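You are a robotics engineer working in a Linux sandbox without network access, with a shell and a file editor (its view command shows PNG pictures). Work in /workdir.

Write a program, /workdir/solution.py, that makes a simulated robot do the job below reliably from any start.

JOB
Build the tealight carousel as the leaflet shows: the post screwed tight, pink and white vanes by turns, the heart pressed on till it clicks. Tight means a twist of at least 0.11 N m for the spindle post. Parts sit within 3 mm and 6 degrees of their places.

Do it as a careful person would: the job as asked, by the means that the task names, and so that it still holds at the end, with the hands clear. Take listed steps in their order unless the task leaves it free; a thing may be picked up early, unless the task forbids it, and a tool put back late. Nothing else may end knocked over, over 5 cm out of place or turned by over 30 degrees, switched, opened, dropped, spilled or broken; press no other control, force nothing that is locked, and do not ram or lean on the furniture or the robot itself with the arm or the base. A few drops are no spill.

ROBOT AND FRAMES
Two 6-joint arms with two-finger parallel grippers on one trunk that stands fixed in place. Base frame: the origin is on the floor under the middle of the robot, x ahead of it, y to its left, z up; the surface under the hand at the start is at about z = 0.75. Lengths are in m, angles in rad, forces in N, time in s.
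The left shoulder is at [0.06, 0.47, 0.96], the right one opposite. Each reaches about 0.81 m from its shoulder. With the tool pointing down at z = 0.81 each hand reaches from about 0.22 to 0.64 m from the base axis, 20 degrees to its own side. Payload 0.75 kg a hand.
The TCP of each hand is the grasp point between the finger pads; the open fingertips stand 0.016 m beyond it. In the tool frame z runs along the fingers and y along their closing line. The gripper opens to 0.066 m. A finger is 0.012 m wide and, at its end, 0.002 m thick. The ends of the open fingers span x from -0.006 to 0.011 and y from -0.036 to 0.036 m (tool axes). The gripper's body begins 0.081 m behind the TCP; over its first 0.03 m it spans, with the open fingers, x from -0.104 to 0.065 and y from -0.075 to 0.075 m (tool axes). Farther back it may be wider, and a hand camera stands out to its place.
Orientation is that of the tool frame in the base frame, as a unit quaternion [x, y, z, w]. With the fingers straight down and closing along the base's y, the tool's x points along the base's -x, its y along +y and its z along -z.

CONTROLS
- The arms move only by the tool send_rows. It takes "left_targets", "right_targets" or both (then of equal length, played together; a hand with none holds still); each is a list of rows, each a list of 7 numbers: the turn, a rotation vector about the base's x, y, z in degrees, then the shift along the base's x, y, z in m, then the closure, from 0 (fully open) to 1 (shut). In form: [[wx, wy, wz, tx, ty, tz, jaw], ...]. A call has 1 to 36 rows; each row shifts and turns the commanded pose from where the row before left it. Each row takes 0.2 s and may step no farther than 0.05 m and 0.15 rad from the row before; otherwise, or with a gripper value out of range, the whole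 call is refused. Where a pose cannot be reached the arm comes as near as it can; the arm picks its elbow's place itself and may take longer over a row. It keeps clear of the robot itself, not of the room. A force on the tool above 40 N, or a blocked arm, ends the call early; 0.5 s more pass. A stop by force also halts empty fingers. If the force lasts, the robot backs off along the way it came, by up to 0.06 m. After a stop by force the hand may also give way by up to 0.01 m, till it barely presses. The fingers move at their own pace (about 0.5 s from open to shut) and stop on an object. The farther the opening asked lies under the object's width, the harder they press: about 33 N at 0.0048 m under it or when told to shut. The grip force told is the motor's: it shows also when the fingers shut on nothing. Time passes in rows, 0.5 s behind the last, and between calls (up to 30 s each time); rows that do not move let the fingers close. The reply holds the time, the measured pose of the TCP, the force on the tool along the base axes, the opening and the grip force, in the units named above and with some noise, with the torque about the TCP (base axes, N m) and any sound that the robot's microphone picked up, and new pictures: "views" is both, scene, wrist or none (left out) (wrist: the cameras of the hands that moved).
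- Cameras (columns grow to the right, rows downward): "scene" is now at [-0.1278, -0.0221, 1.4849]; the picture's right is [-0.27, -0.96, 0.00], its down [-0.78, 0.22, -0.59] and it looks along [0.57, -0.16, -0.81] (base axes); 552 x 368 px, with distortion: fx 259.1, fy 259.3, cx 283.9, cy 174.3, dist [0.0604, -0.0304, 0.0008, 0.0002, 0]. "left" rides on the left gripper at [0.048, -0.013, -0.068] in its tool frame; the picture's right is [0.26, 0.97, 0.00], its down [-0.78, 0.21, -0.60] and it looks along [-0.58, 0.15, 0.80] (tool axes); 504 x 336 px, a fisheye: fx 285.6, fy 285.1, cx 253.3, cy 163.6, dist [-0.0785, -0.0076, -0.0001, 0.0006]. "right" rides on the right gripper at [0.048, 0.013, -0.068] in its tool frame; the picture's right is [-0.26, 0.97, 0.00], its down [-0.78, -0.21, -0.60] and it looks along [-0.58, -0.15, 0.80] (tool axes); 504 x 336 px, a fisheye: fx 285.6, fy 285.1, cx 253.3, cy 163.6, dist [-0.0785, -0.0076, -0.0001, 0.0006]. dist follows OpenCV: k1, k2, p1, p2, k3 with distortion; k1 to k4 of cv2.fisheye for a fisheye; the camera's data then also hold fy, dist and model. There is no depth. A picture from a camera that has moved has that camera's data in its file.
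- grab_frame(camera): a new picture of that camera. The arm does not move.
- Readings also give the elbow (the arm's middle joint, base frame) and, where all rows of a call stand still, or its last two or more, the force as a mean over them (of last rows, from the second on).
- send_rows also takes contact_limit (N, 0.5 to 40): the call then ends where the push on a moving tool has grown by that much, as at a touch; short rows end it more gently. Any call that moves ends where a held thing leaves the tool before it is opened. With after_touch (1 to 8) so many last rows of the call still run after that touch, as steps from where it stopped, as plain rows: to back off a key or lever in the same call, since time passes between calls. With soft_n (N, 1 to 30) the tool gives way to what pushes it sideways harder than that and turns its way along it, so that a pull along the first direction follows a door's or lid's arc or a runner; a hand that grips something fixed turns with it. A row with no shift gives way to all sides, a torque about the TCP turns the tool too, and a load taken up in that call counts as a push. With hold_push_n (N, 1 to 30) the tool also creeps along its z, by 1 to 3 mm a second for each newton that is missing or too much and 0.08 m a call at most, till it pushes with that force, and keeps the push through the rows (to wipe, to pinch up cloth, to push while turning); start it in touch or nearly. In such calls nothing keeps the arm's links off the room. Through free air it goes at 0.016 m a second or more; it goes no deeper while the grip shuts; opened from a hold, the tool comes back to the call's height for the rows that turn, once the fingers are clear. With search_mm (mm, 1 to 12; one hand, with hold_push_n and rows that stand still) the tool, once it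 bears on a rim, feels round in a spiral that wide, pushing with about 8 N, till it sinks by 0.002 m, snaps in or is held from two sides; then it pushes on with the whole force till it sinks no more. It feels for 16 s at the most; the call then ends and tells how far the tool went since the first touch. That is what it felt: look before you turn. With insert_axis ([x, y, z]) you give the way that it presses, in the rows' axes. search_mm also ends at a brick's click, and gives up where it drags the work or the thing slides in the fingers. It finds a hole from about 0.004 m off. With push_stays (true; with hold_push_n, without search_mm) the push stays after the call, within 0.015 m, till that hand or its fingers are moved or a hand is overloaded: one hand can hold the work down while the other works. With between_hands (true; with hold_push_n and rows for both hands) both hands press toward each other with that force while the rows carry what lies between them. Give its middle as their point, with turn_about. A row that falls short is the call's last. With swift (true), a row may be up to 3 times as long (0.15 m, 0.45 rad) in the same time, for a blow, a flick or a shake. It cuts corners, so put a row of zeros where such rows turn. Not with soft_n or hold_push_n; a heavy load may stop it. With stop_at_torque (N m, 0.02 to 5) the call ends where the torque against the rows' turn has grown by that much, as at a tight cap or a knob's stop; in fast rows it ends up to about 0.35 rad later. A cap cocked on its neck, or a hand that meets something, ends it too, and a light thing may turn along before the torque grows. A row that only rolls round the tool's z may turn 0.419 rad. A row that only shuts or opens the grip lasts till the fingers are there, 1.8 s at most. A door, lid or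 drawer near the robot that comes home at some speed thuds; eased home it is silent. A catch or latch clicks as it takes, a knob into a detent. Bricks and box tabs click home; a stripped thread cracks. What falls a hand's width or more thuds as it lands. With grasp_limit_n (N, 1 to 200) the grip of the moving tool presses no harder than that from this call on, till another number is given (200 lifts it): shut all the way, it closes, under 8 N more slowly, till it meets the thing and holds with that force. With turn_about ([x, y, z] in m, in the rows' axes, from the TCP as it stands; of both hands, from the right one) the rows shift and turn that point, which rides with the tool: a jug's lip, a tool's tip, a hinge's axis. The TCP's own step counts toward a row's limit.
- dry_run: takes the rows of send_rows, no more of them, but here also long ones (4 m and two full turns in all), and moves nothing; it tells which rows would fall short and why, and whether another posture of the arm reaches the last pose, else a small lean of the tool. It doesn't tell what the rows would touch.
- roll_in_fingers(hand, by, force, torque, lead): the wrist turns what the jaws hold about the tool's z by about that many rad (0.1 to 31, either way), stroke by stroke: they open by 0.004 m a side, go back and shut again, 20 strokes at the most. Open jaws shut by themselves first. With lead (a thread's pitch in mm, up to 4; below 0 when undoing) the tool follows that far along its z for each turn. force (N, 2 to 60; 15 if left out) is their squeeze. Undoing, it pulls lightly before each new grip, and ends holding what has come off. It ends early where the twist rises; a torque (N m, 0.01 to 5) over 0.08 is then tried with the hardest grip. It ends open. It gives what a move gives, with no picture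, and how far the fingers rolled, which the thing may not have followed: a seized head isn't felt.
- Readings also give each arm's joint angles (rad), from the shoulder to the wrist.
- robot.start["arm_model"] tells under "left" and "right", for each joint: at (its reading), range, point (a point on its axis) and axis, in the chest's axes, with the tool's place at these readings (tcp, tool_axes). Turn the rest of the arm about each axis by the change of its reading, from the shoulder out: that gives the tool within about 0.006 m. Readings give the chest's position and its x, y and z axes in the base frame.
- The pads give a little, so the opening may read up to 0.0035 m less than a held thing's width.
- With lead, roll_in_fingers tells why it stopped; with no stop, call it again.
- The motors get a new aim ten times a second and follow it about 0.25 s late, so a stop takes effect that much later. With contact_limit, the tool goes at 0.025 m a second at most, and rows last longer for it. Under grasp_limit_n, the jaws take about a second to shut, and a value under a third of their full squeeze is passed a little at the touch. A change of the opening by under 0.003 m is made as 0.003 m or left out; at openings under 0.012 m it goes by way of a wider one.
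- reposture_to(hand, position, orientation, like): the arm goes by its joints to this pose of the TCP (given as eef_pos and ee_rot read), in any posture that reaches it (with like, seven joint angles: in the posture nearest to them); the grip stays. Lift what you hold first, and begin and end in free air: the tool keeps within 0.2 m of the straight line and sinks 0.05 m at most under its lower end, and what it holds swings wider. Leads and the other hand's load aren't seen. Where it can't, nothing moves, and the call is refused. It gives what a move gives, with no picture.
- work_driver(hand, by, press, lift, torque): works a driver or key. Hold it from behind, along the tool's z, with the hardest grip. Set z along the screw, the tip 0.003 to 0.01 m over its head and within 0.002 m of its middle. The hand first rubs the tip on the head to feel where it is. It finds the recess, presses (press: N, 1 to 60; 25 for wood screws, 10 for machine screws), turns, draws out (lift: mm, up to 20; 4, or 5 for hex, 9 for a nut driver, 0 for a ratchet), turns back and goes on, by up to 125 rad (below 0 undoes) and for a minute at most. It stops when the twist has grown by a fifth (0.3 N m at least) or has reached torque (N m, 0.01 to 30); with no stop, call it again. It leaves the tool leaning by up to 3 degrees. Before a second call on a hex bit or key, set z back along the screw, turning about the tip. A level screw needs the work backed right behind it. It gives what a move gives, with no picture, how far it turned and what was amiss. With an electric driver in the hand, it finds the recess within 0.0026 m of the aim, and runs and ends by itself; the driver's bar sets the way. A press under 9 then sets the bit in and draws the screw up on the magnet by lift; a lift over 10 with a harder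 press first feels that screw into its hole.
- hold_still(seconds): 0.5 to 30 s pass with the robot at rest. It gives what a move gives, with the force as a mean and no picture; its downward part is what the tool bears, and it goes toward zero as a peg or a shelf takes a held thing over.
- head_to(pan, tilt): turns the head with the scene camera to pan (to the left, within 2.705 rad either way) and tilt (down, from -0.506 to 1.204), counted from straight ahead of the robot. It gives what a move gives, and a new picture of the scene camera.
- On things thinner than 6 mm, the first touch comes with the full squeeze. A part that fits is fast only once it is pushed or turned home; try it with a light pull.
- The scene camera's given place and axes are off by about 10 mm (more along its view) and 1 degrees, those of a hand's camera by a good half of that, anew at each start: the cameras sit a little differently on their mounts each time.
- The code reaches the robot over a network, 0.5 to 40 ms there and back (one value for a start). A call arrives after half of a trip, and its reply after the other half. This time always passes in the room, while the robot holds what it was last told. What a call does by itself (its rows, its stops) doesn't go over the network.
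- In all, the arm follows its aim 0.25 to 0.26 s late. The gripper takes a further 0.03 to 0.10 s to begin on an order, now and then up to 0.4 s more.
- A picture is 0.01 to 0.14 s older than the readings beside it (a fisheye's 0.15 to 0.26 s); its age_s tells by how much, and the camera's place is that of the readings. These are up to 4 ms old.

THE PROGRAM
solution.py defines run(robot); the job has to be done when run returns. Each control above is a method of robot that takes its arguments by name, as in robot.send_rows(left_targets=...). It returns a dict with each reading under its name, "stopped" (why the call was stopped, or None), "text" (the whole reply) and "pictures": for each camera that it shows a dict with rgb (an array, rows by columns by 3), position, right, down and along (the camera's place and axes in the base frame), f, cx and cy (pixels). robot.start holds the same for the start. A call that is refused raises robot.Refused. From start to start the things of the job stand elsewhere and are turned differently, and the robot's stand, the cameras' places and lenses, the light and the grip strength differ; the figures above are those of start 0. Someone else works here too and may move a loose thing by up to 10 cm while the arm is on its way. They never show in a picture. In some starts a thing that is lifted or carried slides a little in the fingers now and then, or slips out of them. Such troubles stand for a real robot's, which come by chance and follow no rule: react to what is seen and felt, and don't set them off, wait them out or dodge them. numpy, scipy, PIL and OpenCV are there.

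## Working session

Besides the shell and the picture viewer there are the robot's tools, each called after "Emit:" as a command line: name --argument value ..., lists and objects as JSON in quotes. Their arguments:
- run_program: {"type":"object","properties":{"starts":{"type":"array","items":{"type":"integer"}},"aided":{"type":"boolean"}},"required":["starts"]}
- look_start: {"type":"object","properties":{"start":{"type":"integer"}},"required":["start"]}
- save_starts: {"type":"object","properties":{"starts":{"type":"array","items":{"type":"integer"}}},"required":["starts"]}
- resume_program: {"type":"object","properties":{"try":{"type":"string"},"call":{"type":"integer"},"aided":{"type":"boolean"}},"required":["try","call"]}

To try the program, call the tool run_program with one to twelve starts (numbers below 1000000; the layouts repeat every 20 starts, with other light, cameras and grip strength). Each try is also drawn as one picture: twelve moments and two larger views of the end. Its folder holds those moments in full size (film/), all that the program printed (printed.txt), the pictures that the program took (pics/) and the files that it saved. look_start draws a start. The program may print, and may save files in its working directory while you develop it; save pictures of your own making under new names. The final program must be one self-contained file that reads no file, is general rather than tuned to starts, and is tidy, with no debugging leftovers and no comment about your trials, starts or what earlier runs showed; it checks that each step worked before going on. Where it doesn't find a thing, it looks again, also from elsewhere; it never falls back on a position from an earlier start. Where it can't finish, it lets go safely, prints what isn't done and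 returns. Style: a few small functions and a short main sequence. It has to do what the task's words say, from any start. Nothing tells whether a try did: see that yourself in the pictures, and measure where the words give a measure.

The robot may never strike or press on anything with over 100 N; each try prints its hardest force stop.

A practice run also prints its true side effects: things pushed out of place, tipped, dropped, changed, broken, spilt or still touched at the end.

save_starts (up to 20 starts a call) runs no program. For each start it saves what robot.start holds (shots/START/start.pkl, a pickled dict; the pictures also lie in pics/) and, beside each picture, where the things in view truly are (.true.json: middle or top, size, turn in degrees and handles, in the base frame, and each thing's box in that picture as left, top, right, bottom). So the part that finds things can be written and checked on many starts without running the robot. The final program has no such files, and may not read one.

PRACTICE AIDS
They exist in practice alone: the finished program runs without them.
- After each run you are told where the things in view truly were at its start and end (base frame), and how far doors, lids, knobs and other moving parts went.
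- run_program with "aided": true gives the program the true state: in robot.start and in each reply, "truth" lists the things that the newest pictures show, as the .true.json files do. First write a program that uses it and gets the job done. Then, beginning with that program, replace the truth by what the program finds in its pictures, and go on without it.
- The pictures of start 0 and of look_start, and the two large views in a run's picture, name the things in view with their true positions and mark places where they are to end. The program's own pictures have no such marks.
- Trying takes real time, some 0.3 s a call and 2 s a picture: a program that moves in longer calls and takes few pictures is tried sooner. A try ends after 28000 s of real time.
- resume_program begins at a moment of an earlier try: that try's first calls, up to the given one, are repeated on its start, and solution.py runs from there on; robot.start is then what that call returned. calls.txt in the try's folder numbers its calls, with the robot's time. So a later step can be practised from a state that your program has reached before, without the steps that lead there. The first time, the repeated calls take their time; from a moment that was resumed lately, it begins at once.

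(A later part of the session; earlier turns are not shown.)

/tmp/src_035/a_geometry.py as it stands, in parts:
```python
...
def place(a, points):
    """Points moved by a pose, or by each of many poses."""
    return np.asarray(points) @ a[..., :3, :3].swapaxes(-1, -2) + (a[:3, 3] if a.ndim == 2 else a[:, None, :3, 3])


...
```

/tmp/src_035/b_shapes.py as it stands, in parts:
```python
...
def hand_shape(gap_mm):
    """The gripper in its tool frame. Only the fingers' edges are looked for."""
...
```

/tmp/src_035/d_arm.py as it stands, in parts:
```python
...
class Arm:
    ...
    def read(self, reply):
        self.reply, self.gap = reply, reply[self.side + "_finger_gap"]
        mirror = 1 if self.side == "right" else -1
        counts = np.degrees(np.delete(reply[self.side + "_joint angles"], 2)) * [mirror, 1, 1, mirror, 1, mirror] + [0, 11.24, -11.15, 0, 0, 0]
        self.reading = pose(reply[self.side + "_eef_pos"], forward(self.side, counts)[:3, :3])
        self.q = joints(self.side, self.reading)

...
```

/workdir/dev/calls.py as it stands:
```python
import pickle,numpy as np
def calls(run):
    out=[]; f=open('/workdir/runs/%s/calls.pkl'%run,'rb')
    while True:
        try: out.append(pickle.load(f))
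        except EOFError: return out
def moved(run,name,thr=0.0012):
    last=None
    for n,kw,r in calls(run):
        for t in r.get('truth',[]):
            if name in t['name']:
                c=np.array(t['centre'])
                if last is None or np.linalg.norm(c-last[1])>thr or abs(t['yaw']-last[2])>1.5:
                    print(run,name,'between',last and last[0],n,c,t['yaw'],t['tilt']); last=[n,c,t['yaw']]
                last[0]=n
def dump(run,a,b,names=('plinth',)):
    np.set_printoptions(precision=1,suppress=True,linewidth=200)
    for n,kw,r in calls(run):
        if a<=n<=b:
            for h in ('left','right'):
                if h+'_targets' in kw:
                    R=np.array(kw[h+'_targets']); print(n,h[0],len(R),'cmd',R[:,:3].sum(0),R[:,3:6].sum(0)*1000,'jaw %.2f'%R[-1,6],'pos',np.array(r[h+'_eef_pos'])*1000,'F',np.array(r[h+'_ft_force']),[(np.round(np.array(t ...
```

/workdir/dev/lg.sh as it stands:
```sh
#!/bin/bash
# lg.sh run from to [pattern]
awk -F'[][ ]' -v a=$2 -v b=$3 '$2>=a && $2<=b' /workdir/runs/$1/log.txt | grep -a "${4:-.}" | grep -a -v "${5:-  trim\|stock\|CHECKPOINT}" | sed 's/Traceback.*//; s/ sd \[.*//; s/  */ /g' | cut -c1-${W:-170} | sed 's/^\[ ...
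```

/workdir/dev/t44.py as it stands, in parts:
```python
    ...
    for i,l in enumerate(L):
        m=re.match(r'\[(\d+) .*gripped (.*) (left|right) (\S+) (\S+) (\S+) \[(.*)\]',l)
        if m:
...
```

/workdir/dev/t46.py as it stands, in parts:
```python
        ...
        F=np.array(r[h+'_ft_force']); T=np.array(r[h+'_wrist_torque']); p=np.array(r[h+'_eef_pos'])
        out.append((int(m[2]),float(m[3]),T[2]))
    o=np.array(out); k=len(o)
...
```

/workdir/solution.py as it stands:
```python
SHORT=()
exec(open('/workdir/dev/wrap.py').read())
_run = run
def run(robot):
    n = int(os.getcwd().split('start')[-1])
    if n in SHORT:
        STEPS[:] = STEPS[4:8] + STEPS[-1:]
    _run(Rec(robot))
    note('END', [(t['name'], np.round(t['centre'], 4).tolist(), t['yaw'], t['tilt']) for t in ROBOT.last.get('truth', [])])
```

```bash
cd /workdir && for r in 54 55 56 57 58 59 60 61 62 63 64 65; do echo == $r; grep -a "TROUBLE\|NOT SEATED\|STOPPED.*left the\|STOPPED.*force" runs/035_start$r/log.txt | sed 's/Traceback.*//; s/ \+/ /g; s/ \[(\[.*//; s/[~^|].*//' | cut -c1-120; python - <<E
exec(open('dev/calls.py').read())
last=None
for n,kw,r in calls('035_start$r'):
    for t in r.get('truth',[]):
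        if 'plinth' in t['name']:
            c=np.array(t['centre'])
            if last is None: last=[n,c,t['yaw']]
            if np.linalg.norm(c-last[1])>0.0015 or abs(t['yaw']-last[2])>1.5: print('    plinth moved by call',n,((c-last[1])*1000).round(),t['yaw']-last[2]); last=[n,c,t['yaw']]
E
done
```

```text
== 54
[66 139s 180r] NOT SEATED tealight [-38.24 38.62 17.9 ]
[179 334s 429r] NOT SEATED tealight [40.77 40.87 20.86]
[886 1919s 2699r] TROUBLE the white vane or the hub is not where it should be 
    plinth moved by call 397 [0. 2. 0.] -1.0
    plinth moved by call 666 [ 0. -1.  2.] 0.0
    plinth moved by call 671 [ 0.  0. -2.] 0.0
    plinth moved by call 874 [0. 1. 3.] 0.0
    plinth moved by call 877 [-1.  1.  1.] 0.0
    plinth moved by call 878 [0. 0. 2.] 0.0
    plinth moved by call 880 [ 1. -1. -6.] 0.0
== 55
[122 222s 288r] NOT SEATED tealight [37.16 39.06 18.54]
[818 1649s 2566r] TROUBLE the pink vane has shifted too far in the fingers 
== 56
[115 213s 274r] NOT SEATED tealight [37.19 37.94 18.3 ]
[130 234s 307r] NOT SEATED tealight [37.9 38.23 18.07]
[149 262s 345r] NOT SEATED tealight [37.76 40.55 18.07]
== 57
[115 223s 294r] TROUBLE the fingers missed the tealight 
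    plinth moved by call 536 [2. 0. 0.] -1.0
== 58
    plinth moved by call 240 [0. 2. 0.] 1.0
    plinth moved by call 424 [ 1. -1.  2.] -1.0
    plinth moved by call 427 [ 0. -2.  0.] -1.0
    plinth moved by call 428 [ 1. -1. -1.] -1.0
    plinth moved by call 430 [ 1. -1. -1.] -1.0
== 59
[127 241s 308r] NOT SEATED tealight [37.59 38.51 18.15]
[148 270s 348r] NOT SEATED tealight [37.24 37.12 18.91]
[185 320s 409r] TROUBLE the fingers do not get round the tealight 
[241 418s 533r] TROUBLE the fingers do not get round the tealight 
[299 526s 671r] TROUBLE the fingers do not get round the tealight 
[580 1232s 1713r] TROUBLE the fingers do not get round the hub .py", line 112, in set_hub 
[784 1594s 2166r] TROUBLE the fingers do not get round the pink vane ub, holes)) 
[936 1892s 2540r] TROUBLE the fingers do not get round the pink vane ub, holes)) 
== 60
== 61
[81 153s 199r] NOT SEATED tealight [-36.92 38.39 18.43]
[96 175s 229r] NOT SEATED tealight [-38.24 38.29 19.13]
[116 204s 274r] NOT SEATED tealight [-37.99 38.01 18.92]
[134 231s 307r] NOT SEATED tealight [-38.11 38.31 19.19]
[140 241s 315r] TROUBLE the tealight does not sit in its ring 
[154 264s 346r] TROUBLE the tealight has not stayed where it was put 
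== 62
[486 1088s 1501r] TROUBLE the pink vane has shifted too far in the fingers 
[662 1455s 1969r] TROUBLE the pink vane or the hub is not where it should be 
    plinth moved by call 448 [1. 1. 2.] 0.0
    plinth moved by call 449 [1. 2. 1.] 2.0
    plinth moved by call 451 [1. 2. 1.] 1.0
    plinth moved by call 452 [1. 1. 1.] 1.0
    plinth moved by call 454 [ 1.  0. -5.] 1.0
    plinth moved by call 652 [-2. -1.  1.] -1.0
    plinth moved by call 654 [ 0. -1.  2.] 0.0
    plinth moved by call 655 [-5. -6. -3.] 0.0
== 63
[838 1813s 2478r] TROUBLE the heart is not where it should be age(cell, "heart", hub, heart_seats(cell, hub.pose[:3, 3])
    plinth moved by call 756 [2. 1. 0.] 0.0
== 64
    plinth moved by call 468 [0. 0. 2.] 0.0
    plinth moved by call 471 [-1.  1.  1.] 0.0
    plinth moved by call 473 [-1.  0.  2.] 0.0
    plinth moved by call 474 [ 0. -1. -5.] 0.0
== 65
```

```bash
cd /workdir && python - <<'E'
import re,ast,numpy as np
for r in range(54,66):
    for l in open('runs/035_start%d/log.txt'%r):
        m=re.match(r'\[(\d+) .*(NOT SEATED|DONE) tealight \[(.*?)\] (\[\(.*?\)\]) (\[\(.*\)\])',l)
        if m:
            e=np.array(m[3].split(),float); T=ast.literal_eval(m[4]); P=np.array(ast.literal_eval(m[5])[0][0])
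            t=min(T,key=lambda t:np.linalg.norm((np.array(t[0])-P)[:2]*1000-e[:2]))
            if m[2]!='DONE' or t[2]>1 or e[2]>17: print(r,m[1],m[2],e,((np.array(t[0])-P)*1000).round(),'tilt',t[2])
E
cat > dev/t47.py <<'E'
exec(open('/workdir/dev/calls.py').read())
import sys,re
np.set_printoptions(precision=2,suppress=True,linewidth=220)
for run in sys.argv[1:]:
    C={n:(kw,r) for n,kw,r in calls(run)}
    L=open('/workdir/runs/%s/log.txt'%run).read()
    Y=[]
    for m in re.finditer(r'\[(\d+) .*  stroke (\d+) (\S+)',L):
        n=int(m[1])+1; kw,r=C[n]
        y=lambda r:[t['yaw'] for t in r['truth'] if 'post' in t['name']][0]-[t['yaw'] for t in r['truth'] if 'plinth' in t['name']][0]
        Y.append(((y(C[n-1][1])-y(r))%360+20)%360-20)
    print(run[-2:],np.array(Y[-11:]).astype(int))
E
python dev/t47.py 034_start{48,49,50,51,52,53} 035_start{54,55,56,57,58,59,60,61,62,63,64,65}
```

```text
54 66 NOT SEATED [-38.24  38.62  17.9 ] [-38.  38.  11.] tilt 0
54 92 DONE [-36.85  39.26  17.43] [-38.  38.  11.] tilt 0
54 179 NOT SEATED [40.77 40.87 20.86] [39. 39. 15.] tilt 14
55 122 NOT SEATED [37.16 39.06 18.54] [38. 38. 14.] tilt 9
56 115 NOT SEATED [37.19 37.94 18.3 ] [38. 39. 14.] tilt 9
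56 130 NOT SEATED [37.9  38.23 18.07] [38. 39. 14.] tilt 8
56 149 NOT SEATED [37.76 40.55 18.07] [38. 38. 14.] tilt 8
58 134 DONE [ 38.22 -38.17  17.13] [ 37. -38.  11.] tilt 0
59 127 NOT SEATED [37.59 38.51 18.15] [39. 38. 14.] tilt 8
59 148 NOT SEATED [37.24 37.12 18.91] [38. 39. 14.] tilt 8
61 81 NOT SEATED [-36.92  38.39  18.43] [-38.  38.  14.] tilt 9
61 96 NOT SEATED [-38.24  38.29  19.13] [-38.  38.  15.] tilt 10
61 116 NOT SEATED [-37.99  38.01  18.92] [-38.  38.  14.] tilt 10
61 134 NOT SEATED [-38.11  38.31  19.19] [-38.  38.  15.] tilt 11
48 [116 110  50   1   0   0   0   1   0   7   0]
49 [111 113 107   4   0   1   1   1   0  12   0]
50 [111 113 113  46   1   0   1   1   0  12   0]
51 [113 115  62   2   1   0   1   0   0  10   0]
52 [112 112 111   5   1   1   0   0   1  12   0]
53 [91 15  0  3  0  0  0  0  0  5  0]
54 [119 113  30   1   1   1   1   0   0   6   0]
55 [112 113 110   9   1   1   0   0   0  13   0]
56 [111 117  93   1   1   0   1   0   1   8   0]
57 [109 113  92   1   2   1   1   1   0   8   0]
58 [113 111 110   5   1   1   0   0   0  12   0]
59 [112 109 102   0   0   0   0   1   0   9   0]
60 [113 112  90   0   0   2   1   0   0  11   0]
61 [109 110 114  77   2   2   0   1   1  11   0]
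62 [118 122  76   1   1   1   1   0   1   2   0]
63 [ 94 105  97 104 103  16   3   0   0   9   0]
64 [113 112 107   6   0   1   0   0   1  11   0]
65 [112 113  62   2   1   1   0   0   0   8   1]
```

```bash
cd /workdir && sed -i 's/out.append((int(m\[2\]),float(m\[3\]),T\[2\]))/c=np.array(post[0]["centre"]); out.append((int(m[2]),float(m[3]),T[2]+np.cross(p-c,F)[2]))/' dev/t46.py && python dev/t46.py 034_start{48,49,50,51,52,53} 035_start{54,55,56,57,58,59,60,61,62,63,64,65}; grep -a -i "torque\|stroke" runs/020_start3/log.txt | tail -20 | cut -c1-200
```

```text
48 r free 0.22+-0.04 stalled [0.23 0.27 0.21 0.21] tight [0.32 0.35] grip [18.7 19.2]
49 l free 0.22+-0.03 stalled [0.32 0.28 0.29 0.28] tight [0.17 0.19] grip [17.8 17.3]
50 l free 0.14+-0.02 stalled [0.13 0.15 0.13 0.19] tight [0.16 0.18] grip [17.4 17.1]
51 r free 0.21+-0.03 stalled [0.2  0.27 0.24 0.21] tight [0.25 0.28] grip [17.4 17.9]
52 r free 0.12+-0.02 stalled [0.08 0.16 0.08 0.16] tight [0.13 0.19] grip [17.4 16.1]
53 r free 0.04+-0.04 stalled [0.05 0.06 0.02 0.04] tight [0.18 0.23] grip [19.1 19.6]
54 r free 0.31+-0.03 stalled [0.39 0.34 0.35 0.33] tight [0.47 0.38] grip [17.5 16.6]
55 l free 0.22+-0.02 stalled [0.24 0.21 0.18 0.24] tight [0.29 0.29] grip [17.6 17.3]
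56 l free 0.20+-0.04 stalled [0.23 0.24 0.18 0.2 ] tight [0.36 0.37] grip [19.5 19.4]
57 l free 0.26+-0.03 stalled [0.3  0.28 0.31 0.36] tight [0.36 0.35] grip [16.5 16.9]
58 r free 0.27+-0.04 stalled [0.27 0.27 0.21 0.27] tight [0.34 0.33] grip [17.2 17. ]
59 l free 0.29+-0.04 stalled [0.31 0.32 0.28 0.28] tight [0.37 0.41] grip [19.2 19.4]
60 r free 0.19+-0.03 stalled [0.17 0.16 0.2  0.2 ] tight [0.25 0.24] grip [17.1 18.8]
61 l free 0.33+-0.03 stalled [0.36 0.35 0.39 0.3 ] tight [0.37 0.42] grip [17.6 17.2]
62 l free 0.14+-0.02 stalled [0.16 0.03 0.2  0.22] tight [0.17 0.19] grip [19.4 19.3]
63 r free 0.50+-0.05 stalled [0.49 0.46 0.52 0.34] tight [0.47 0.44] grip [19.2 19.8]
64 l free 0.13+-0.03 stalled [0.13 0.09 0.13 0.14] tight [0.12 0.12] grip [17.6 19. ]
65 l free 0.10+-0.03 stalled [0.12 0.16 0.12 0.18] tight [0.1  0.08] grip [15.3 17.5]
left_wrist_torque: [-0.14, -0.14, 0.12]
right_wrist_torque: [-0.02, -0.04, 0.01]
```

```bash
cd /workdir && for r in 54 55 56 59 61; do echo == $r; grep -a -B30 "NOT SEATED" runs/035_start$r/log.txt | grep -a "miss\|NOT SEATED\|gripped\|plan" | sed 's/ \[(\[.*//; s/  */ /g' | sed 's/^\[\([0-9]*\) [0-9]*s [0-9]*r\]/\1/' | cut -c1-110; done; ls runs/035_start61/fits/*.jpg | head -3; W=120 dev/lg.sh 035_start61 68 160 "fit.*tealight" | head -40
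```

```text
== 54
41 plan tealight left True 46 gap 0.049 roll 0 [-193.19 -58.52 -1.39] -8 [-38.13 38.26 16.02] 0
54 gripped tealight left 0.0366 0.038 13.7 [ 1.11 1.3 -0.15 7.03 -4.28 -5.13]
60 miss [ 1.21 -0.08 4.85 -0.6 0.33 0.01]
66 miss [-0.05 0.43 1.9 -1.15 -1.01 0. ]
66 NOT SEATED tealight [-38.24 38.62 17.9 ]
166 gripped tealight right 0.0371 0.038 13.3 [ 0.63 0.77 -0.14 6.64 -5.09 8.23]
172 miss [0.33 1.63 5.28 0.01 0.31 0.24]
176 miss [ 0.27 0.1 0.11 1.5 -1.12 0.46]
179 miss [ 2.57 2.7 4.85 8.46 -12.23 0.02]
179 NOT SEATED tealight [40.77 40.87 20.86]
== 55
100 miss [ 3.46 1.49 5.56 0.19 -0.35 0.49]
111 miss [ 0.52 -0.51 -0.46 0.42 -0.6 -0.41]
122 miss [-1.02 0.88 2.54 1.59 7.91 0.21]
122 NOT SEATED tealight [37.16 39.06 18.54]
== 56
98 miss [ 0.85 -1.89 5.34 -0.52 -0.43 -0.35]
100 miss [ 0.61 -0.16 0.2 0.09 -0.23 0.17]
111 miss [-0.65 1.06 -1.14 0.62 -0.79 0.24]
115 miss [-1. -0.25 2.29 -6.94 1.32 0.08]
115 NOT SEATED tealight [37.19 37.94 18.3 ]
120 gripped tealight left 0.0367 0.038 11.7 [-0.85 0.31 -0.43 0.52 0.4 2.06]
122 miss [-0.43 -0.72 3.77 -6.37 0.97 0.24]
126 miss [ 0.58 -0.45 0.68 0.37 -0.72 -0.17]
130 miss [-0.29 0.04 2.07 -5.67 -1.55 0.09]
130 NOT SEATED tealight [37.9 38.23 18.07]
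135 gripped tealight left 0.0367 0.038 12.1 [ 0.25 -0.08 0.21 3.02 -3.14 -3.95]
137 miss [ 1.2 0.09 5.67 -4.4 -1.52 -0.22]
142 miss [ 0.39 0.28 0.04 0.24 0.21 -0.06]
149 miss [-0.42 2.37 2.07 8.75 2.36 -0.04]
149 NOT SEATED tealight [37.76 40.55 18.07]
== 59
110 gripped tealight left 0.0365 0.038 12.1 [0.19 0.5 0.72 0.58 3. 1.6 ]
116 miss [ 1.01 -1.7 4.57 -0.24 -0.02 0.11]
120 miss [ 0.97 0.16 -0.84 0.07 -0.12 -0.17]
127 miss [-0.59 0.33 2.15 -3.04 5.65 0.01]
127 NOT SEATED tealight [37.59 38.51 18.15]
130 gripped tealight left 0.0366 0.038 11.4 [-0.46 -0.46 0.23 -1.27 1.04 2.69]
132 miss [ 1.46 -0.53 6.8 -2.49 0.06 0.1 ]
143 miss [ 0.46 0. 0.31 0.16 -0.07 0.09]
148 miss [-0.95 -1.06 2.91 -4.32 5.43 -0.27]
148 NOT SEATED tealight [37.24 37.12 18.91]
== 61
65 miss [ 1.72 -0.05 3.2 1.43 -0.42 -0.04]
72 miss [ 1.25 -0.6 -0.9 1.57 -0.69 -0.29]
81 miss [1.26 0.21 2.43 7.04 0.98 0.01]
81 NOT SEATED tealight [-36.92 38.39 18.43]
87 gripped tealight left 0.037 0.038 12.7 [-0.52 -0.13 -0.37 -1.78 1.72 -0.76]
89 miss [ 1.1 -0.31 5.66 6.53 2.59 0.19]
93 miss [-0.39 0.22 -0.2 0.11 0.6 -0.04]
96 miss [-0.06 0.11 3.13 6.23 4.89 -0.12]
96 NOT SEATED tealight [-38.24 38.29 19.13]
99 gripped tealight left 0.0367 0.038 12.5 [ 0.5 0.07 0.48 -1.41 3.25 3.18]
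101 miss [ 1.92 -1.41 4.8 5.43 5.89 0.08]
113 miss [-0.03 0.01 -0.7 -0.02 0.01 0.4 ]
116 miss [ 0.19 -0.18 2.92 2.39 5.2 0.03]
116 NOT SEATED tealight [-37.99 38.01 18.92]
121 gripped tealight left 0.037 0.038 13.0 [-0.69 -0.1 -0. -2.02 2.75 4.65]
123 miss [-0.28 -0.05 6.62 1.88 6.6 0.24]
128 miss [ 0.57 0.17 -0.54 -0.41 0.11 0.04]
134 miss [ 0.06 0.12 3.19 4.49 6.74 -0.15]
134 NOT SEATED tealight [-38.11 38.31 19.19]
runs/035_start61/fits/001.jpg
runs/035_start61/fits/002.jpg
runs/035_start61/fits/003.jpg
72 fit 009 tealight sup 0.74 n 86 [ 1.09 -0.67 -0.82] [ 0.4 -0.3 -0. ]
81 fit 011 tealight sup 0.55 n 132 [ 0.98 0.08 -6.65] [5.1 1.3 0.3]
89 fit 013 tealight sup 0.69 n 97 [ 0.24 -0.3 0.44] [-0.4 1.5 0.2]
93 fit 015 tealight sup 0.68 n 97 [ 0.02 0.28 -0.47] [-0.2 0.5 0. ]
96 fit 017 tealight sup 0.58 n 132 [ 0.35 -0.12 -5.17] [ 6.1 4.3 -0.1]
101 fit 019 tealight sup 0.72 n 94 [ 0.71 -0.39 0.13] [-0.6 0.9 0.1]
113 fit 021 tealight sup 0.74 n 96 [ 0.38 0.06 -0.5 ] [-0.1 -0.2 -0. ]
116 fit 023 tealight sup 0.58 n 132 [ 0.25 -0.19 -4.88] [ 2.4 5.2 -0.4]
123 fit 025 tealight sup 0.72 n 96 [ 0.01 -0.02 -0.1 ] [-0.3 1.4 0.1]
128 fit 027 tealight sup 0.67 n 94 [ 0.49 0.15 -0.43] [-0.4 -0. -0. ]
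134 fit 029 tealight sup 0.66 n 132 [-0.06 -0.09 -5.33] [4.9 6.6 0.2]
143 fit 030 tealight sup 0.98 n 66 [-0.71 -0.05 4.24] [-2.5 2.4 0.5]
145 fit 031 tealight sup 0.93 n 66 [-0.73 -0.4 -0.13] [-0. 0.6 -0. ]
154 fit 032 tealight sup 0.66 n 100 [ 1.93 0.46 -2.29] [ 0.4 -1.4 0.4]
```

```bash
cd /workdir && rm -f v/*.png && W=120 dev/lg.sh 035_start56 120 127 "fit.*tealight"; W=120 dev/lg.sh 035_start59 140 144 "fit.*tealight"; python - <<'E'
import cv2,numpy as np,re
def last(run,n):
    for l in open('runs/%s/log.txt'%run):
        m=re.match(r'\[%d .*fit (\d+) tealight'%n,l)
        if m: return cv2.imread('runs/%s/fits/%s.jpg'%(run,m[1]))
cv2.imwrite('v/a.png',np.vstack([last('035_start61',113),last('035_start56',126),last('035_start59',143)]))
E
```

```text
122 fit 025 tealight sup 0.67 n 101 [0.6 0.27 0.32] [ 0.7 -0.4 0. ]
126 fit 027 tealight sup 0.72 n 100 [ 0.54 0.01 -0.16] [ 0.3 -0.8 -0. ]
143 fit 033 tealight sup 0.83 n 100 [ 0.15 0.05 -0.2 ] [ 0.3 0.1 -0. ]
```

View /workdir/v/a.png

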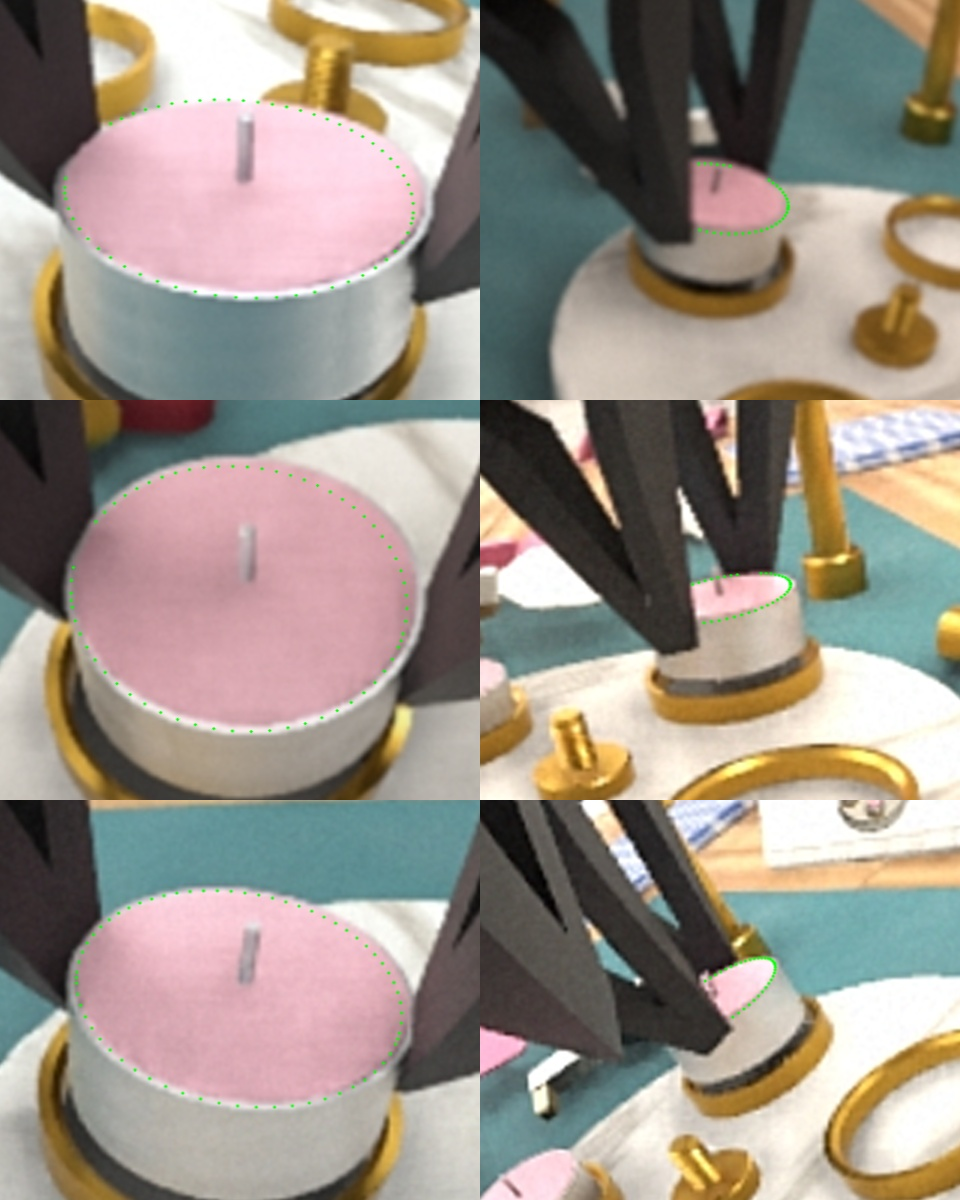

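```bash
cd /workdir && for n in 185 241 299 580 784 936; do W=120 dev/lg.sh 035_start59 $((n-9)) $n "trim\|plan\|TROUBLE" "zzz" | cut -c1-100; python - <<E
exec(open('dev/lib.py').read()); exec(open('dev/calls.py').read())
class A(Arm):
    def __init__(s,h): s.side=h
for m,kw,r in calls('035_start59'):
    if m==$n:
        h='left' if 'left_targets' in kw else 'right'; a=A(h); a.read(r); print('   ',h,a.q.round(0),(a.reading[:3,3]*1000).round())
E
done; W=150 dev/lg.sh 035_start59 0 1000 "plan" | cut -c1-120 | head -24
```

```text
176 trim [ 13.48 11.8 -26.13] [ -3.4 -12.8 8.7]
177 trim [ 13.48 11.7 -26.13] [ -4.2 -12.1 7.9]
178 trim [ 13.97 15.72 -24.74] [ 1.7 11.5 2.1]
179 trim [ 14.47 17.13 -24.53] [ 1.9 14.9 1.6]
180 trim [ 14.47 17.23 -24.53] [ 0.9 13.6 1.5]
182 trim [ 20.59 23.5 -32.81] [ 2.6 13.5 2.6]
183 trim [ 20.56 23.56 -32.83] [ 1.3 12.6 2.4]
184 trim [ 20.56 23.56 -32.83] [ 2.1 11.6 1.7]
185 TROUBLE the fingers do not get round the tealight 
    right [ 80.  64.  57. -54.  29.  56.] [253. 161. 808.]
232 trim [ 3.07 11.77 -16.93] [ -2.7 -11.3 3.5]
233 trim [ 3.04 11.64 -16.85] [ -3.2 -12.1 4.2]
234 trim [ 2.94 11.54 -16.95] [ -1.8 -10.9 3.7]
235 trim [ 2.98 11.57 -16.73] [ -3.5 -12.6 4.7]
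236 trim [ 2.63 11.47 -16.85] [-1.6 -4.7 2.3]
238 trim [ 7.23 18.26 -25.52] [-1. -4.3 3.2]
239 trim [ 5.57 30.33 -18.74] [ 4. 13.5 -1.7]
240 trim [ 5.45 33.04 -18.37] [ 4.9 12.2 -2.6]
241 TROUBLE the fingers do not get round the tealight 
    right [ 75.  62.  59. -34.  22.  21.] [270. 150. 797.]
290 trim [ 8.73 10.85 -23.67] [ -3.7 -13. 7.1]
291 trim [ 8.86 10.09 -24.22] [-1. -7.2 6.6]
292 trim [ 8.86 9.99 -24.22] [-1.8 -7.2 7.1]
293 trim [ 8.76 9.99 -24.12] [-1.8 -5.9 7.3]
294 trim [ 8.76 9.99 -24.12] [-0.9 -6.2 7.3]
296 trim [ 13.46 16.4 -33.02] [-1.7 -4.2 6.4]
297 trim [ 16.17 26.85 -29.48] [0.6 8.1 2.9]
298 trim [ 21.01 46.36 -26.38] [2.2 6. 2.2]
299 TROUBLE the fingers do not get round the tealight 
    right [ 77.  59.  64. -38.  23.  29.] [254. 135. 804.]
571 trim [ 0.47 -3.11 -15.5 ] [-9. -9. 2.8]
572 trim [-4.81 -4.98 -6.2 ] [ 9.4 9.3 -2.7]
573 trim [0.35 4.53 0.5 ] [-4.7 -4.6 -0.4]
574 trim [2.86 2.84 3.26] [-8.2 -7.1 1.7]
575 trim [-1.36 -0.06 3.81] [10.5 9.9 -5.6]
577 trim [ -8.42 -5.54 -15.09] [7.3 6.5 3.7]
578 trim [-1.41 3.52 2.84] [ 1.4 1.5 -2.3]
579 trim [-2.43 0.08 -1.06] [ 7.9 6.8 -3.9]
580 TROUBLE the fingers do not get round the hub .py", line 112, in set_hub | hub, seat = engage(cel
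    right [ 43.  63.  60. -48.  36.  81.] [ 569. -108.  785.]
775 trim [ 1.72 2.65 -0.52] [-5.6 -3. 0.1]
776 trim [-2.95 -1.93 2.03] [ 6.2 4.6 -2.4]
777 trim [ 3. 2.12 -2.94] [-6.7 -4.2 1.7]
778 trim [-3.63 -2.47 2.55] [ 5.8 3.7 -2.8]
779 trim [ 2.25 2.18 -0.85] [-5.4 -4.4 0.7]
781 trim [-2.37 -1.24 -0.59] [ 4.8 3.3 -2.9]
782 trim [ 3.07 2.44 -1.05] [-2.9 -1.4 0.9]
783 trim [-4.06 -2.32 0.61] [ 4.8 3.5 -2.6]
784 TROUBLE the fingers do not get round the pink vane ub, holes)) | ~~~~~~^^^^^^^^^^^^^^^^^^^^^^^^^
    right [37. 44. 93. 36. 14. 31.] [ 458. -134.  794.]
927 trim [1.72 1.02 2.2 ] [ 0.3 1.5 -2.3]
928 trim [-3.41 -3.39 -3.88] [ 6.1 5.1 -1. ]
929 trim [2.36 1.27 2.42] [-0.2 -0.4 -0.9]
930 trim [-4.04 -2.98 -3.75] [4.2 2.7 0.3]
931 trim [1.85 1.16 1.95] [-2.9 -1.3 0.1]
933 trim [-2.33 -2.99 -2.32] [ 3.2 1.7 -2.1]
934 trim [-1.37 0.43 -4.04] [ 1.2 2.1 -2.5]
935 trim [-0.35 0.86 -3.63] [-0.3 0.3 -3.7]
936 TROUBLE the fingers do not get round the pink vane ub, holes)) | ~~~~~~^^^^^^^^^^^^^^^^^^^^^^^^^
    right [  37.   44.   91.   36.   17. -151.] [ 458. -127.  798.]
41 plan tealight left True 65 gap 0.049 roll 0 [-140.34 -44.17 -0.01] 3 [-38.16 38.22 16.03] 0
70 plan tealight right True 14 gap 0.049 roll 0 [-151.26 57.93 -0.36] 1 [-38.41 -37.41 16.3 ] 0
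97 plan tealight left True 46 gap 0.049 roll 0 [-198. -61.4 -2.95] -3 [38.31 38. 16.41] 0
166 plan tealight right True 15 gap 0.049 roll 0 [-199.46 153.39 -3.37] 1 [ 38.28 -38.14 16.22] 0
223 plan tealight right True 23 gap 0.049 roll 0 [-200.05 152.66 -2.84] 7 [ 38.2 -38.42 16.42] 0
281 plan tealight right True 19 gap 0.049 roll 0 [-200. 151.89 -2.78] 0 [ 38.21 -37.98 16.48] 0
339 plan tealight left True 43 gap 0.049 roll 0 [-200.03 152.83 -3.73] 1 [ 38.17 -38.26 16.62] 0
374 plan post left True 0 gap 0.0352 roll 0 [ 89.69 150.1 1.17] 0 [-0.28 0.48 29.26] 0
561 plan hub right True 28 gap 0.066 roll 0 [ 90.25 -150.28 0.53] 0 [ 0.4 0.46 119.14] 0
620 plan hub right True 3 gap 0.066 roll 0 [ 103.24 -152.09 0.86] 0 [ 0.56 0.65 119.49] 0
705 plan pink vane left False 16 gap 0.0206 roll 0 [-69.78 232.65 21.66] 0 [ 56.44 343.78 12.84] -38
733 plan pink vane left True 7 gap 0.0206 roll 0 [ 56.59 343.72 13.41] -38 [-14.47 15.83 137.53] 0
765 plan pink vane right False 50 gap 0.0128 roll -12 [ -78.87 -135.45 7.83] -74 [-165.06 -121.95 8.04] -100
826 plan pink vane right False 47 gap 0.0196 roll -12 [ -91.76 -287.59 13.51] -31 [-125.03 -284.79 12.84] -38
851 plan pink vane right True 5 gap 0.0206 roll 0 [-125.59 -285.11 13.15] -37 [-13.31 -16.09 137.71] 0
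917 plan pink vane right False 51 gap 0.0128 roll -12 [ -78.57 -138.62 6.72] -75 [-163.61 -69.84 8.04] -100
978 plan pink vane right False 48 gap 0.0128 roll -12 [ -80.48 -137.32 7.21] -75 [-163.61 -109.84 8.04] -100
```

```bash
cd /workdir && cat > dev/t48.py <<'E'
exec(open('/workdir/dev/lib.py').read()); exec(open('/workdir/dev/calls.py').read())
import sys
np.set_printoptions(precision=2,suppress=True,linewidth=200)
class A(Arm):
    def __init__(s,h): s.side=h
for run in sys.argv[1:]:
    cks=sorted(glob.glob('/workdir/runs/%s/ck_*.pkl'%run),key=lambda f:int(f.split('_')[-1][:-4]))
    W=np.array([[pickle.load(open(f,'rb'))[2][h][0]['widths'] for h in('left','right')] for f in cks])
    print(run[-2:],'L',np.median(W[:,0],0),'max',W[:,0].max(0),'R',np.median(W[:,1],0),'max',W[:,1].max(0))
    out=[]
    for n,kw,r in calls(run):
        for h in('left','right'):
            if h+'_targets' in kw:
                a=A(h); a.read(r); w=place(a.reading,[0,0,-HAND]); hand=place(a.reading,hand_shape(30).corners); hand=hand[np.abs(hand[:,1])<0.2]
                if abs(a.q[0])>66: out.append((abs(a.q[0]),n,h[0],w.round(3).tolist(),hand[:,0].min().round(3) if len(hand) else None,np.linalg.norm(r[h+'_ft_force']).round()))
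    if out: print('     ',len(out),'%.0f %d %s %s %s %s'%max(out))
E
export OMP_NUM_THREADS=1; python dev/t48.py 034_start{48,49,50,51,52,53} 035_start{54,55,56,57,58,59,60,61,62,63,64,65}
```

```text
48 L [0.21 0.66 0.31 0.22 0.11 0.33] max [0.25 0.72 0.42 0.27 0.16 0.37] R [0.34 0.64 0.31 0.13 0.1  0.28] max [0.34 0.71 0.48 0.24 0.15 0.35]
      14 74 153 l [0.206, -0.027, 1.067] 0.152 2.0
49 L [0.29 0.71 0.33 0.11 0.1  0.23] max [0.3  0.72 0.49 0.24 0.15 0.34] R [0.29 0.68 0.5  0.12 0.13 0.33] max [0.3  0.83 0.68 0.22 0.17 0.39]
      41 77 170 l [0.19, -0.076, 1.018] 0.137 2.0
50 L [0.27 0.67 0.31 0.1  0.1  0.24] max [0.29 0.75 0.51 0.24 0.16 0.35] R [0.3  0.71 0.49 0.16 0.1  0.29] max [0.31 0.77 0.58 0.29 0.15 0.33]
      48 77 147 l [0.189, -0.093, 1.011] 0.147 1.0
51 L [0.22 0.73 0.37 0.14 0.1  0.26] max [0.24 0.74 0.44 0.28 0.13 0.34] R [0.24 0.7  0.45 0.11 0.1  0.22] max [0.28 0.74 0.58 0.27 0.16 0.37]
      52 80 101 r [0.158, 0.079, 1.01] 0.111 1.0
52 L [0.23 0.71 0.4  0.1  0.12 0.21] max [0.3  0.8  0.55 0.26 0.16 0.33] R [0.3  0.68 0.47 0.12 0.1  0.2 ] max [0.32 0.78 0.55 0.29 0.15 0.32]
      28 76 73 r [0.202, 0.081, 1.011] 0.16 16.0
53 L [0.27 0.74 0.42 0.12 0.1  0.29] max [0.29 0.78 0.56 0.27 0.14 0.38] R [0.21 0.68 0.38 0.15 0.11 0.23] max [0.24 0.73 0.48 0.3  0.15 0.27]
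      6 73 45 l [0.221, -0.064, 1.014] 0.168 2.0
54 L [0.21 0.66 0.42 0.12 0.11 0.21] max [0.25 0.72 0.52 0.25 0.15 0.3 ] R [0.34 0.69 0.42 0.15 0.1  0.32] max [0.34 0.71 0.54 0.25 0.15 0.38]
      42 82 44 l [0.14, -0.081, 1.005] 0.098 2.0
55 L [0.34 0.66 0.36 0.1  0.1  0.25] max [0.36 0.78 0.55 0.26 0.15 0.33] R [0.29 0.68 0.17 0.11 0.11 0.23] max [0.3  0.84 0.56 0.25 0.16 0.36]
      14 75 183 l [0.203, -0.054, 1.012] 0.156 8.0
56 L [0.24 0.67 0.37 0.12 0.1  0.29] max [0.27 0.71 0.5  0.26 0.15 0.38] R [0.26 0.76 0.53 0.14 0.13 0.29] max [0.28 0.82 0.61 0.26 0.19 0.42]
      64 81 173 l [0.149, -0.069, 1.013] 0.108 7.0
57 L [0.32 0.67 0.35 0.14 0.11 0.21] max [0.33 0.71 0.48 0.25 0.17 0.33] R [0.24 0.74 0.45 0.23 0.14 0.32] max [0.33 0.81 0.59 0.27 0.16 0.38]
      59 78 187 l [0.171, -0.062, 1.013] 0.123 8.0
58 L [0.24 0.69 0.29 0.14 0.1  0.27] max [0.25 0.71 0.42 0.27 0.17 0.37] R [0.2  0.67 0.31 0.1  0.1  0.2 ] max [0.25 0.76 0.61 0.27 0.17 0.29]
      33 79 80 r [0.162, 0.082, 1.01] 0.12 8.0
59 L [0.26 0.71 0.32 0.11 0.1  0.28] max [0.28 0.79 0.55 0.24 0.16 0.37] R [0.24 0.95 0.82 0.39 0.16 0.46] max [0.39 1.99 1.73 0.68 0.25 0.88]
      81 80 172 r [0.15, 0.055, 0.952] 0.098 5.0
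60 L [0.33 0.67 0.42 0.2  0.1  0.34] max [0.35 0.77 0.55 0.26 0.16 0.37] R [0.28 0.67 0.19 0.14 0.1  0.27] max [0.28 0.71 0.47 0.26 0.15 0.33]
      25 75 737 l [0.168, 0.063, 0.911] 0.121 1.0
61 L [0.33 0.64 0.28 0.1  0.1  0.23] max [0.33 0.72 0.57 0.25 0.15 0.31] R [0.25 0.65 0.39 0.1  0.1  0.18] max [0.27 0.83 0.59 0.3  0.15 0.25]
      11 69 44 l [0.259, -0.058, 1.015] 0.204 5.0
62 L [0.28 0.69 0.45 0.11 0.1  0.22] max [0.31 0.75 0.61 0.25 0.16 0.38] R [0.31 0.69 0.23 0.12 0.11 0.24] max [0.33 0.7  0.56 0.28 0.16 0.34]
      43 73 824 l [0.189, 0.048, 0.953] 0.136 4.0
63 L [0.25 0.64 0.32 0.11 0.1  0.24] max [0.27 0.8  0.59 0.26 0.16 0.34] R [0.26 0.67 0.29 0.13 0.1  0.24] max [0.31 0.8  0.57 0.25 0.16 0.34]
      22 74 136 l [0.214, -0.055, 1.011] 0.166 8.0
64 L [0.28 0.66 0.46 0.1  0.1  0.21] max [0.3  0.71 0.54 0.23 0.14 0.32] R [0.29 0.73 0.43 0.26 0.15 0.31] max [0.29 0.75 0.58 0.28 0.17 0.42]
      60 78 96 l [0.174, -0.076, 1.017] 0.128 4.0
65 L [0.25 0.71 0.47 0.1  0.1  0.23] max [0.27 0.87 0.66 0.24 0.14 0.28] R [0.24 0.71 0.41 0.12 0.14 0.32] max [0.27 0.76 0.53 0.21 0.17 0.35]
      32 77 174 l [0.183, -0.062, 1.014] 0.13 13.0
```

```bash
cd /workdir && sed -n '170,178p' runs/035_start59/calls.txt | cut -c1-250; python -c "
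exec(open('dev/calls.py').read())
dump('035_start59',167,178,())
print([k for k in calls('035_start59')[175][2]])
" | cut -c1-400; ls runs/035_start59/ck_1* runs/035_start56/ck_4*
```

```text
170 305.5 s send_rows
171 306.6 s send_rows
172 309.8 s send_rows
173 310.5 s send_rows
174 311.4 s send_rows
175 312.6 s send_rows
176 313.3 s send_rows
177 314.0 s send_rows
178 314.9 s send_rows
167 l 15 cmd [ 7.4 22.8 27.8] [-170.6  349.9  145.1] jaw 0.29 pos [ 343.   434.2 1011.1] F [0.1 0.9 0.5] []
168 r 1 cmd [0. 0. 0.] [0. 0. 0.] jaw 0.00 pos [506.6 -58.2 849.2] F [ 8.   4.  -0.5] []
169 r 15 cmd [-17.  -35.2  49.3] [-208.6  203.7  -16.1] jaw 0.00 pos [298.5 144.4 826.8] F [ 2.7  7.3 -1.3] []
170 r 1 cmd [0. 0. 0.] [0. 0. 0.] jaw 0.00 pos [298.5 144.3 826.8] F [-0.1  0.7 -1.6] []
171 r 1 cmd [0. 0. 0.] [0. 0. 0.] jaw 0.26 pos [298.  144.2 826.9] F [ 2.8  5.3 -1.7] []
172 r 13 cmd [ 23.1  -6.8 -47.4] [-48.8  14.5 -15.5] jaw 0.26 pos [249.7 158.4 813.7] F [ 1.2  4.6 -1.3] []
173 r 1 cmd [0. 0. 0.] [0. 0. 0.] jaw 0.26 pos [249.7 158.3 813.7] F [ 1.2  4.5 -1.5] []
174 r 1 cmd [0. 0. 0.] [0. 0. 0.] jaw 0.26 pos [249.8 158.3 813.7] F [ 1.3  3.8 -1.2] []
175 r 9 cmd [ 0.6 -0.4  0.4] [ 18.2  21.1 -27.8] jaw 0.26 pos [253.7 166.7 809.9] F [ -4.4 -14.1   7.2] []
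176 r 7 cmd [-0.7  0.1  0. ] [  6.6   2.  -14. ] jaw 0.26 pos [253.7 166.8 809.9] F [ -3.4 -12.8   8.7] []
177 r 7 cmd [-0.5 -0.  -0. ] [ 4.5  1.6 -9.3] jaw 0.26 pos [253.7 166.9 809.9] F [ -4.2 -12.1   7.9] []
178 r 7 cmd [-0.3 -0.  -0. ] [ 3.3  1.4 -6.9] jaw 0.26 pos [253.3 162.9 808.6] F [ 1.7 11.5  2.1] []
['stopped', 'time', 'left_eef_pos', 'left_ee_rot', 'left_ft_force', 'left_wrist_torque', 'left_finger_gap', 'left_gripper_force', 'left_joint angles', 'left_elbow', 'right_eef_pos', 'right_ee_rot', 'right_ft_force', 'right_wrist_torque', 'right_finger_gap', 'right_gripper_force', 'right_joint angles', 'right_elbow', 'right hand out of reach, approached as far as the arm can', "right joints allow a
runs/035_start56/ck_41.pkl
runs/035_start56/ck_456.pkl
runs/035_start56/ck_482.pkl
runs/035_start56/ck_497.pkl
runs/035_start59/ck_1005.pkl
runs/035_start59/ck_1034.pkl
runs/035_start59/ck_1043.pkl
runs/035_start59/ck_1052.pkl
runs/035_start59/ck_1083.pkl
runs/035_start59/ck_1092.pkl
runs/035_start59/ck_1118.pkl
runs/035_start59/ck_1145.pkl
runs/035_start59/ck_1153.pkl
runs/035_start59/ck_1180.pkl
runs/035_start59/ck_1190.pkl
runs/035_start59/ck_1214.pkl
runs/035_start59/ck_1223.pkl
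runs/035_start59/ck_1263.pkl
runs/035_start59/ck_127.pkl
runs/035_start59/ck_1273.pkl
runs/035_start59/ck_1299.pkl
runs/035_start59/ck_1308.pkl
runs/035_start59/ck_1316.pkl
runs/035_start59/ck_1342.pkl
runs/035_start59/ck_1351.pkl
runs/035_start59/ck_1377.pkl
runs/035_start59/ck_1387.pkl
runs/035_start59/ck_148.pkl
runs/035_start59/ck_166.pkl
runs/035_start59/ck_185.pkl
```

```bash
cd /workdir && for a in "54 862 886" "62 440 456" "62 644 662" "64 460 478" "58 418 432"; do set -- $a; echo "== $1"; W=150 dev/lg.sh 035_start$1 $2 $3 "miss\|lower\|feel\|press\|DONE\|SEATED\|TROUBLE\|gripped" | cut -c1-150; done
```

```text
== 54
864 miss [ 1.37 -1.59 6.5 0.77 0.99 -0.21]
867 miss [-0.24 0.3 0.27 -0.19 -0.32 -0.25]
868 lower [0.03 0.2 2.23] [ 3.2 -4.3 2.5]
869 lower [-0.02 0.2 1.82] [ 4.8 -3.8 2.6]
870 lower [0.24 0.1 1.64] [ 4. -3. 0.9]
872 feel ['the left tool went since the first touch: [0.001, 0.0021, -0.0004]'] [ 10.2 -14. 5.4]
873 miss [-0.6 0.76 0.61 -0.44 -0.9 0.39]
874 lower [-2.69 4.12 2.22] [ 9.9 -16.4 7.1]
875 lower [-3.05 5.01 2.49] [ 7. -7.9 4. ]
876 press 2 [-15.22 25.48 139.95] [10.48, -15.22, 6.55]
877 press 5 [-15.62 27.04 140.66] [11.27, -14.97, 9.38]
878 press 8 [-16.48 29.15 141.3 ] [9.77, -13.29, 13.07]
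886 TROUBLE the white vane or the hub is not where it should be 
== 62
441 miss [ 0.05 -0.35 0.38 0.86 -0.37 0.17]
442 lower [-0.16 -0.71 3.89] [-0.6 -0.1 2.6]
443 lower [-0.02 -0.52 3.61] [-1. -0.1 1.1]
444 lower [ 0.01 -0.49 1.71] [ 0. -0.6 1.1]
446 feel ['the left tool went since the first touch: [0.0006, 0.0028, -0.0002]'] [ 12.3 -13.7 6.1]
447 miss [-0.39 0.45 0.65 0.4 -0.65 4.09]
448 lower [-2.4 3.47 1.97] [ 15. -17.5 7.4]
449 lower [-1.86 6.18 2.19] [ 5.2 -4. 3.4]
450 press 2 [-18.79 19.35 138.99] [13.36, -14.99, 7.37]
451 press 5 [-19.79 20.55 139.63] [12.35, -13.86, 10.92]
452 press 8 [-20.62 22.39 140.24] [12.18, -13.74, 13.03]
456 miss [-0.08 1.33 0.16 -1.43 -1.06 -1.22]
456 DONE pink vane [-10.26 19.49 18.2 ] [([0.56, -0.193, 0.766], 175.0, 40), ([0.456, 0.084, 0.895], 133.0, 4), ([0.524, -0.292, 0.77], 
== 62
647 miss [-0.3 0.22 0.99 0.03 -0.25 -0.27]
648 lower [0.53 0.93 3.63] [-3.1 -2.7 5.4]
649 lower [0.65 0.95 3.44] [ 4.1 2.8 11.2]
650 lower [0.54 0.83 3.24] [-4.5 -5.4 6.7]
652 feel ['the right tool went since the first touch: [-0.0039, -0.0028, 0.0006]'] [13.5 16.1 3.8]
653 miss [-0.7 -0.21 0.42 -0.13 0.81 0.5 ]
654 lower [-3.49 -3.24 1.78] [11.3 13.8 4.8]
655 lower [-6.38 -6.78 -0.55] [-4. -4. 1.]
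662 TROUBLE the pink vane or the hub is not where it should be 
== 64
462 lower [ 0.92 -0.45 4.32] [0.5 0.8 2.5]
463 lower [ 0.65 -0.01 3.97] [0.3 0.2 1.8]
464 lower [ 0.86 -0.02 3.99] [ 1.2 -0.4 3.4]
466 feel ['the left tool went since the first touch: [-0.0011, 0.0004, -0.0005]'] [ 9.2 -9.2 6.7]
467 miss [-0.51 0.57 0.48 -0.01 -0.48 -0.76]
468 lower [-3.29 3.22 1.8 ] [ 12.2 -11.3 6.3]
469 lower [-2.09 2.56 1.47] [ 6. -6.7 2. ]
470 press 2 [-14.34 22.21 138.28] [13.36, -12.9, 5.68]
471 press 5 [-15.28 23.12 138.9 ] [13.28, -12.92, 9.1]
472 press 8 [-16.37 23.92 139.33] [12.79, -13.09, 12.13]
476 miss [-0.67 0.73 0.5 -1.4 -0.73 -0.08]
476 DONE pink vane [-11.23 18.84 18.53] [([0.454, 0.039, 0.896], -126.0, 3), ([0.464, 0.137, 0.895], 114.0, 4), ([0.375, -0.248, 0.766],
== 58
418 lower [1.61 0.28 3.06] [4.6 3.6 2.3]
419 lower [1.34 0.19 2.76] [-1.9 -1.1 0. ]
420 lower [1.36 0.45 2.56] [4.7 5.9 4.6]
422 feel ['the right tool went since the first touch: [-0.0006, -0.0004, -0.0003]'] [11.1 11.4 7.2]
423 miss [-0.14 0.01 1. 0.36 -0.5 0.15]
424 lower [-1.89 -2.11 2.3 ] [11.8 13.4 6.1]
425 lower [-2.96 -3.07 3.01] [2.6 4.7 3.6]
426 press 2 [ -1.81 -1.15 121.48] [14.29, 15.35, 6.35]
427 press 5 [ -0.32 -1.92 120.42] [14.94, 15.66, 8.58]
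428 press 8 [ 0.81 -2.54 119.77] [15.05, 15.94, 11.0]
432 miss [ 0.06 0.15 0.59 -1.14 0.49 -2.25]
432 DONE hub [ 0.11 0.42 98.29] [([0.493, -0.018, 0.887], 85.0, 1)] [([0.493, -0.018, 0.775], -93.0, 0)]
```

```bash
cd /workdir && python - <<'E'
exec(open('dev/calls.py').read())
import glob,collections,re
K=collections.defaultdict(list)
for d in sorted(glob.glob('runs/03[45]_*')):
    for n,kw,r in calls(d[5:]):
        for k in r:
            if not k.startswith(('left_','right_','chest','head')) and k not in('stopped','time','truth'):
                K[re.sub(r'left|right','X',re.sub(r'[-0-9.]+','N',k))].append((d[-2:],n,k,r[k]))
for k,v in K.items(): print(len(v),v[0][2][:170],'=>',str(v[0][3])[:200],[x[:2] for x in v[:14]] if len(v)<90 else '')
for n,kw,r in calls('035_start59'):
    if n in(175,176,232,290): print(n,[(k,r[k]) for k in r if 'reach' in k or 'allow' in k or 'clear' in k])
E
grep -n "reposture" -r dev/*.py runs/*/solution.py 2>/dev/null | head -5
```

```text
19764 right joints allow a turn about the tool's z of => [2.967, -2.967] 
81 the right tool went since the first touch => [-0.0007, -0.0004, -0.0376] [('48', 489), ('48', 554), ('48', 622), ('48', 856), ('48', 933), ('48', 1015), ('49', 806), ('49', 882), ('50', 500), ('50', 741), ('51', 498), ('51', 675), ('51', 805), ('51', 819)]
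55 stopped in row 3 (right hand) => it sank and bears again, or is held from two sides; the commanded pose is now the measured one [('48', 489), ('48', 554), ('48', 622), ('48', 856), ('48', 933), ('48', 1015), ('49', 806), ('49', 882), ('50', 500), ('50', 537), ('50', 741), ('51', 498), ('51', 819), ('51', 1053)]
18 heard => snap [('48', 1077), ('49', 1127), ('50', 969), ('51', 1103), ('52', 1149), ('53', 954), ('54', 976), ('55', 1247), ('56', 992), ('57', 959), ('58', 866), ('59', 1383), ('60', 980), ('61', 1189)]
39 right hand out of reach, approached as far as the arm can => row 3 (row 3: the arm would meet the robot's body; short by 0.005 m and 0.0 rad) [('59', 175), ('59', 176), ('59', 177), ('59', 178), ('59', 179), ('59', 180), ('59', 181), ('59', 182), ('59', 183), ('59', 184), ('59', 185), ('59', 231), ('59', 232), ('59', 233)]
175 [('right hand out of reach, approached as far as the arm can', "row 3 (row 3: the arm would meet the robot's body; short by 0.005 m and 0.0 rad)"), ("right joints allow a turn about the tool's z of", [0.175, 0.0])]
176 [('right hand out of reach, approached as far as the arm can', "row 1 (row 1: the arm would meet the robot's body; short by 0.009 m and 0.017 rad)"), ("right joints allow a turn about the tool's z of", [0.175, 0.0])]
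232 [('right hand out of reach, approached as far as the arm can', "row 1 (row 1: the arm would meet the robot's body; short by 0.012 m and 0.017 rad)"), ("right joints allow a turn about the tool's z of", [2.269, 0.0])]
290 [('right hand out of reach, approached as far as the arm can', "row 1 (row 1: the arm would meet the robot's body; short by 0.011 m and 0.017 rad)"), ("right joints allow a turn about the tool's z of", [2.094, 0.0])]
runs/010_start0/solution.py:17:            R.read(robot.reposture_to(hand='right',position=A[:3,3].tolist(),orientation=Rotation.from_matrix(A[:3,:3]).as_quat().tolist())); R.command=A; note(mode); log(R.reply['text'][:300].replace('\n',' | '))
runs/011_start1/solution.py:11:            try: arm.read(robot.reposture_to(hand=arm.side,position=p.tolist(),orientation=Rotation.from_matrix(A[:3,:3]).as_quat().tolist()))
runs/011_start7/solution.py:11:            try: arm.read(robot.reposture_to(hand=arm.side,position=p.tolist(),orientation=Rotation.from_matrix(A[:3,:3]).as_quat().tolist()))
runs/015_start1/solution.py:13:            r=robot.reposture_to(hand=arm.side,position=C[:3,3].tolist(),orientation=Rotation.from_matrix(C[:3,:3]).as_quat().tolist(),like=list(arm.reply[arm.side+'_joint angles']))
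runs/015_start7/solution.py:13:            r=robot.reposture_to(hand=arm.side,position=C[:3,3].tolist(),orientation=Rotation.from_matrix(C[:3,:3]).as_quat().tolist(),like=list(arm.reply[arm.side+'_joint angles']))
```

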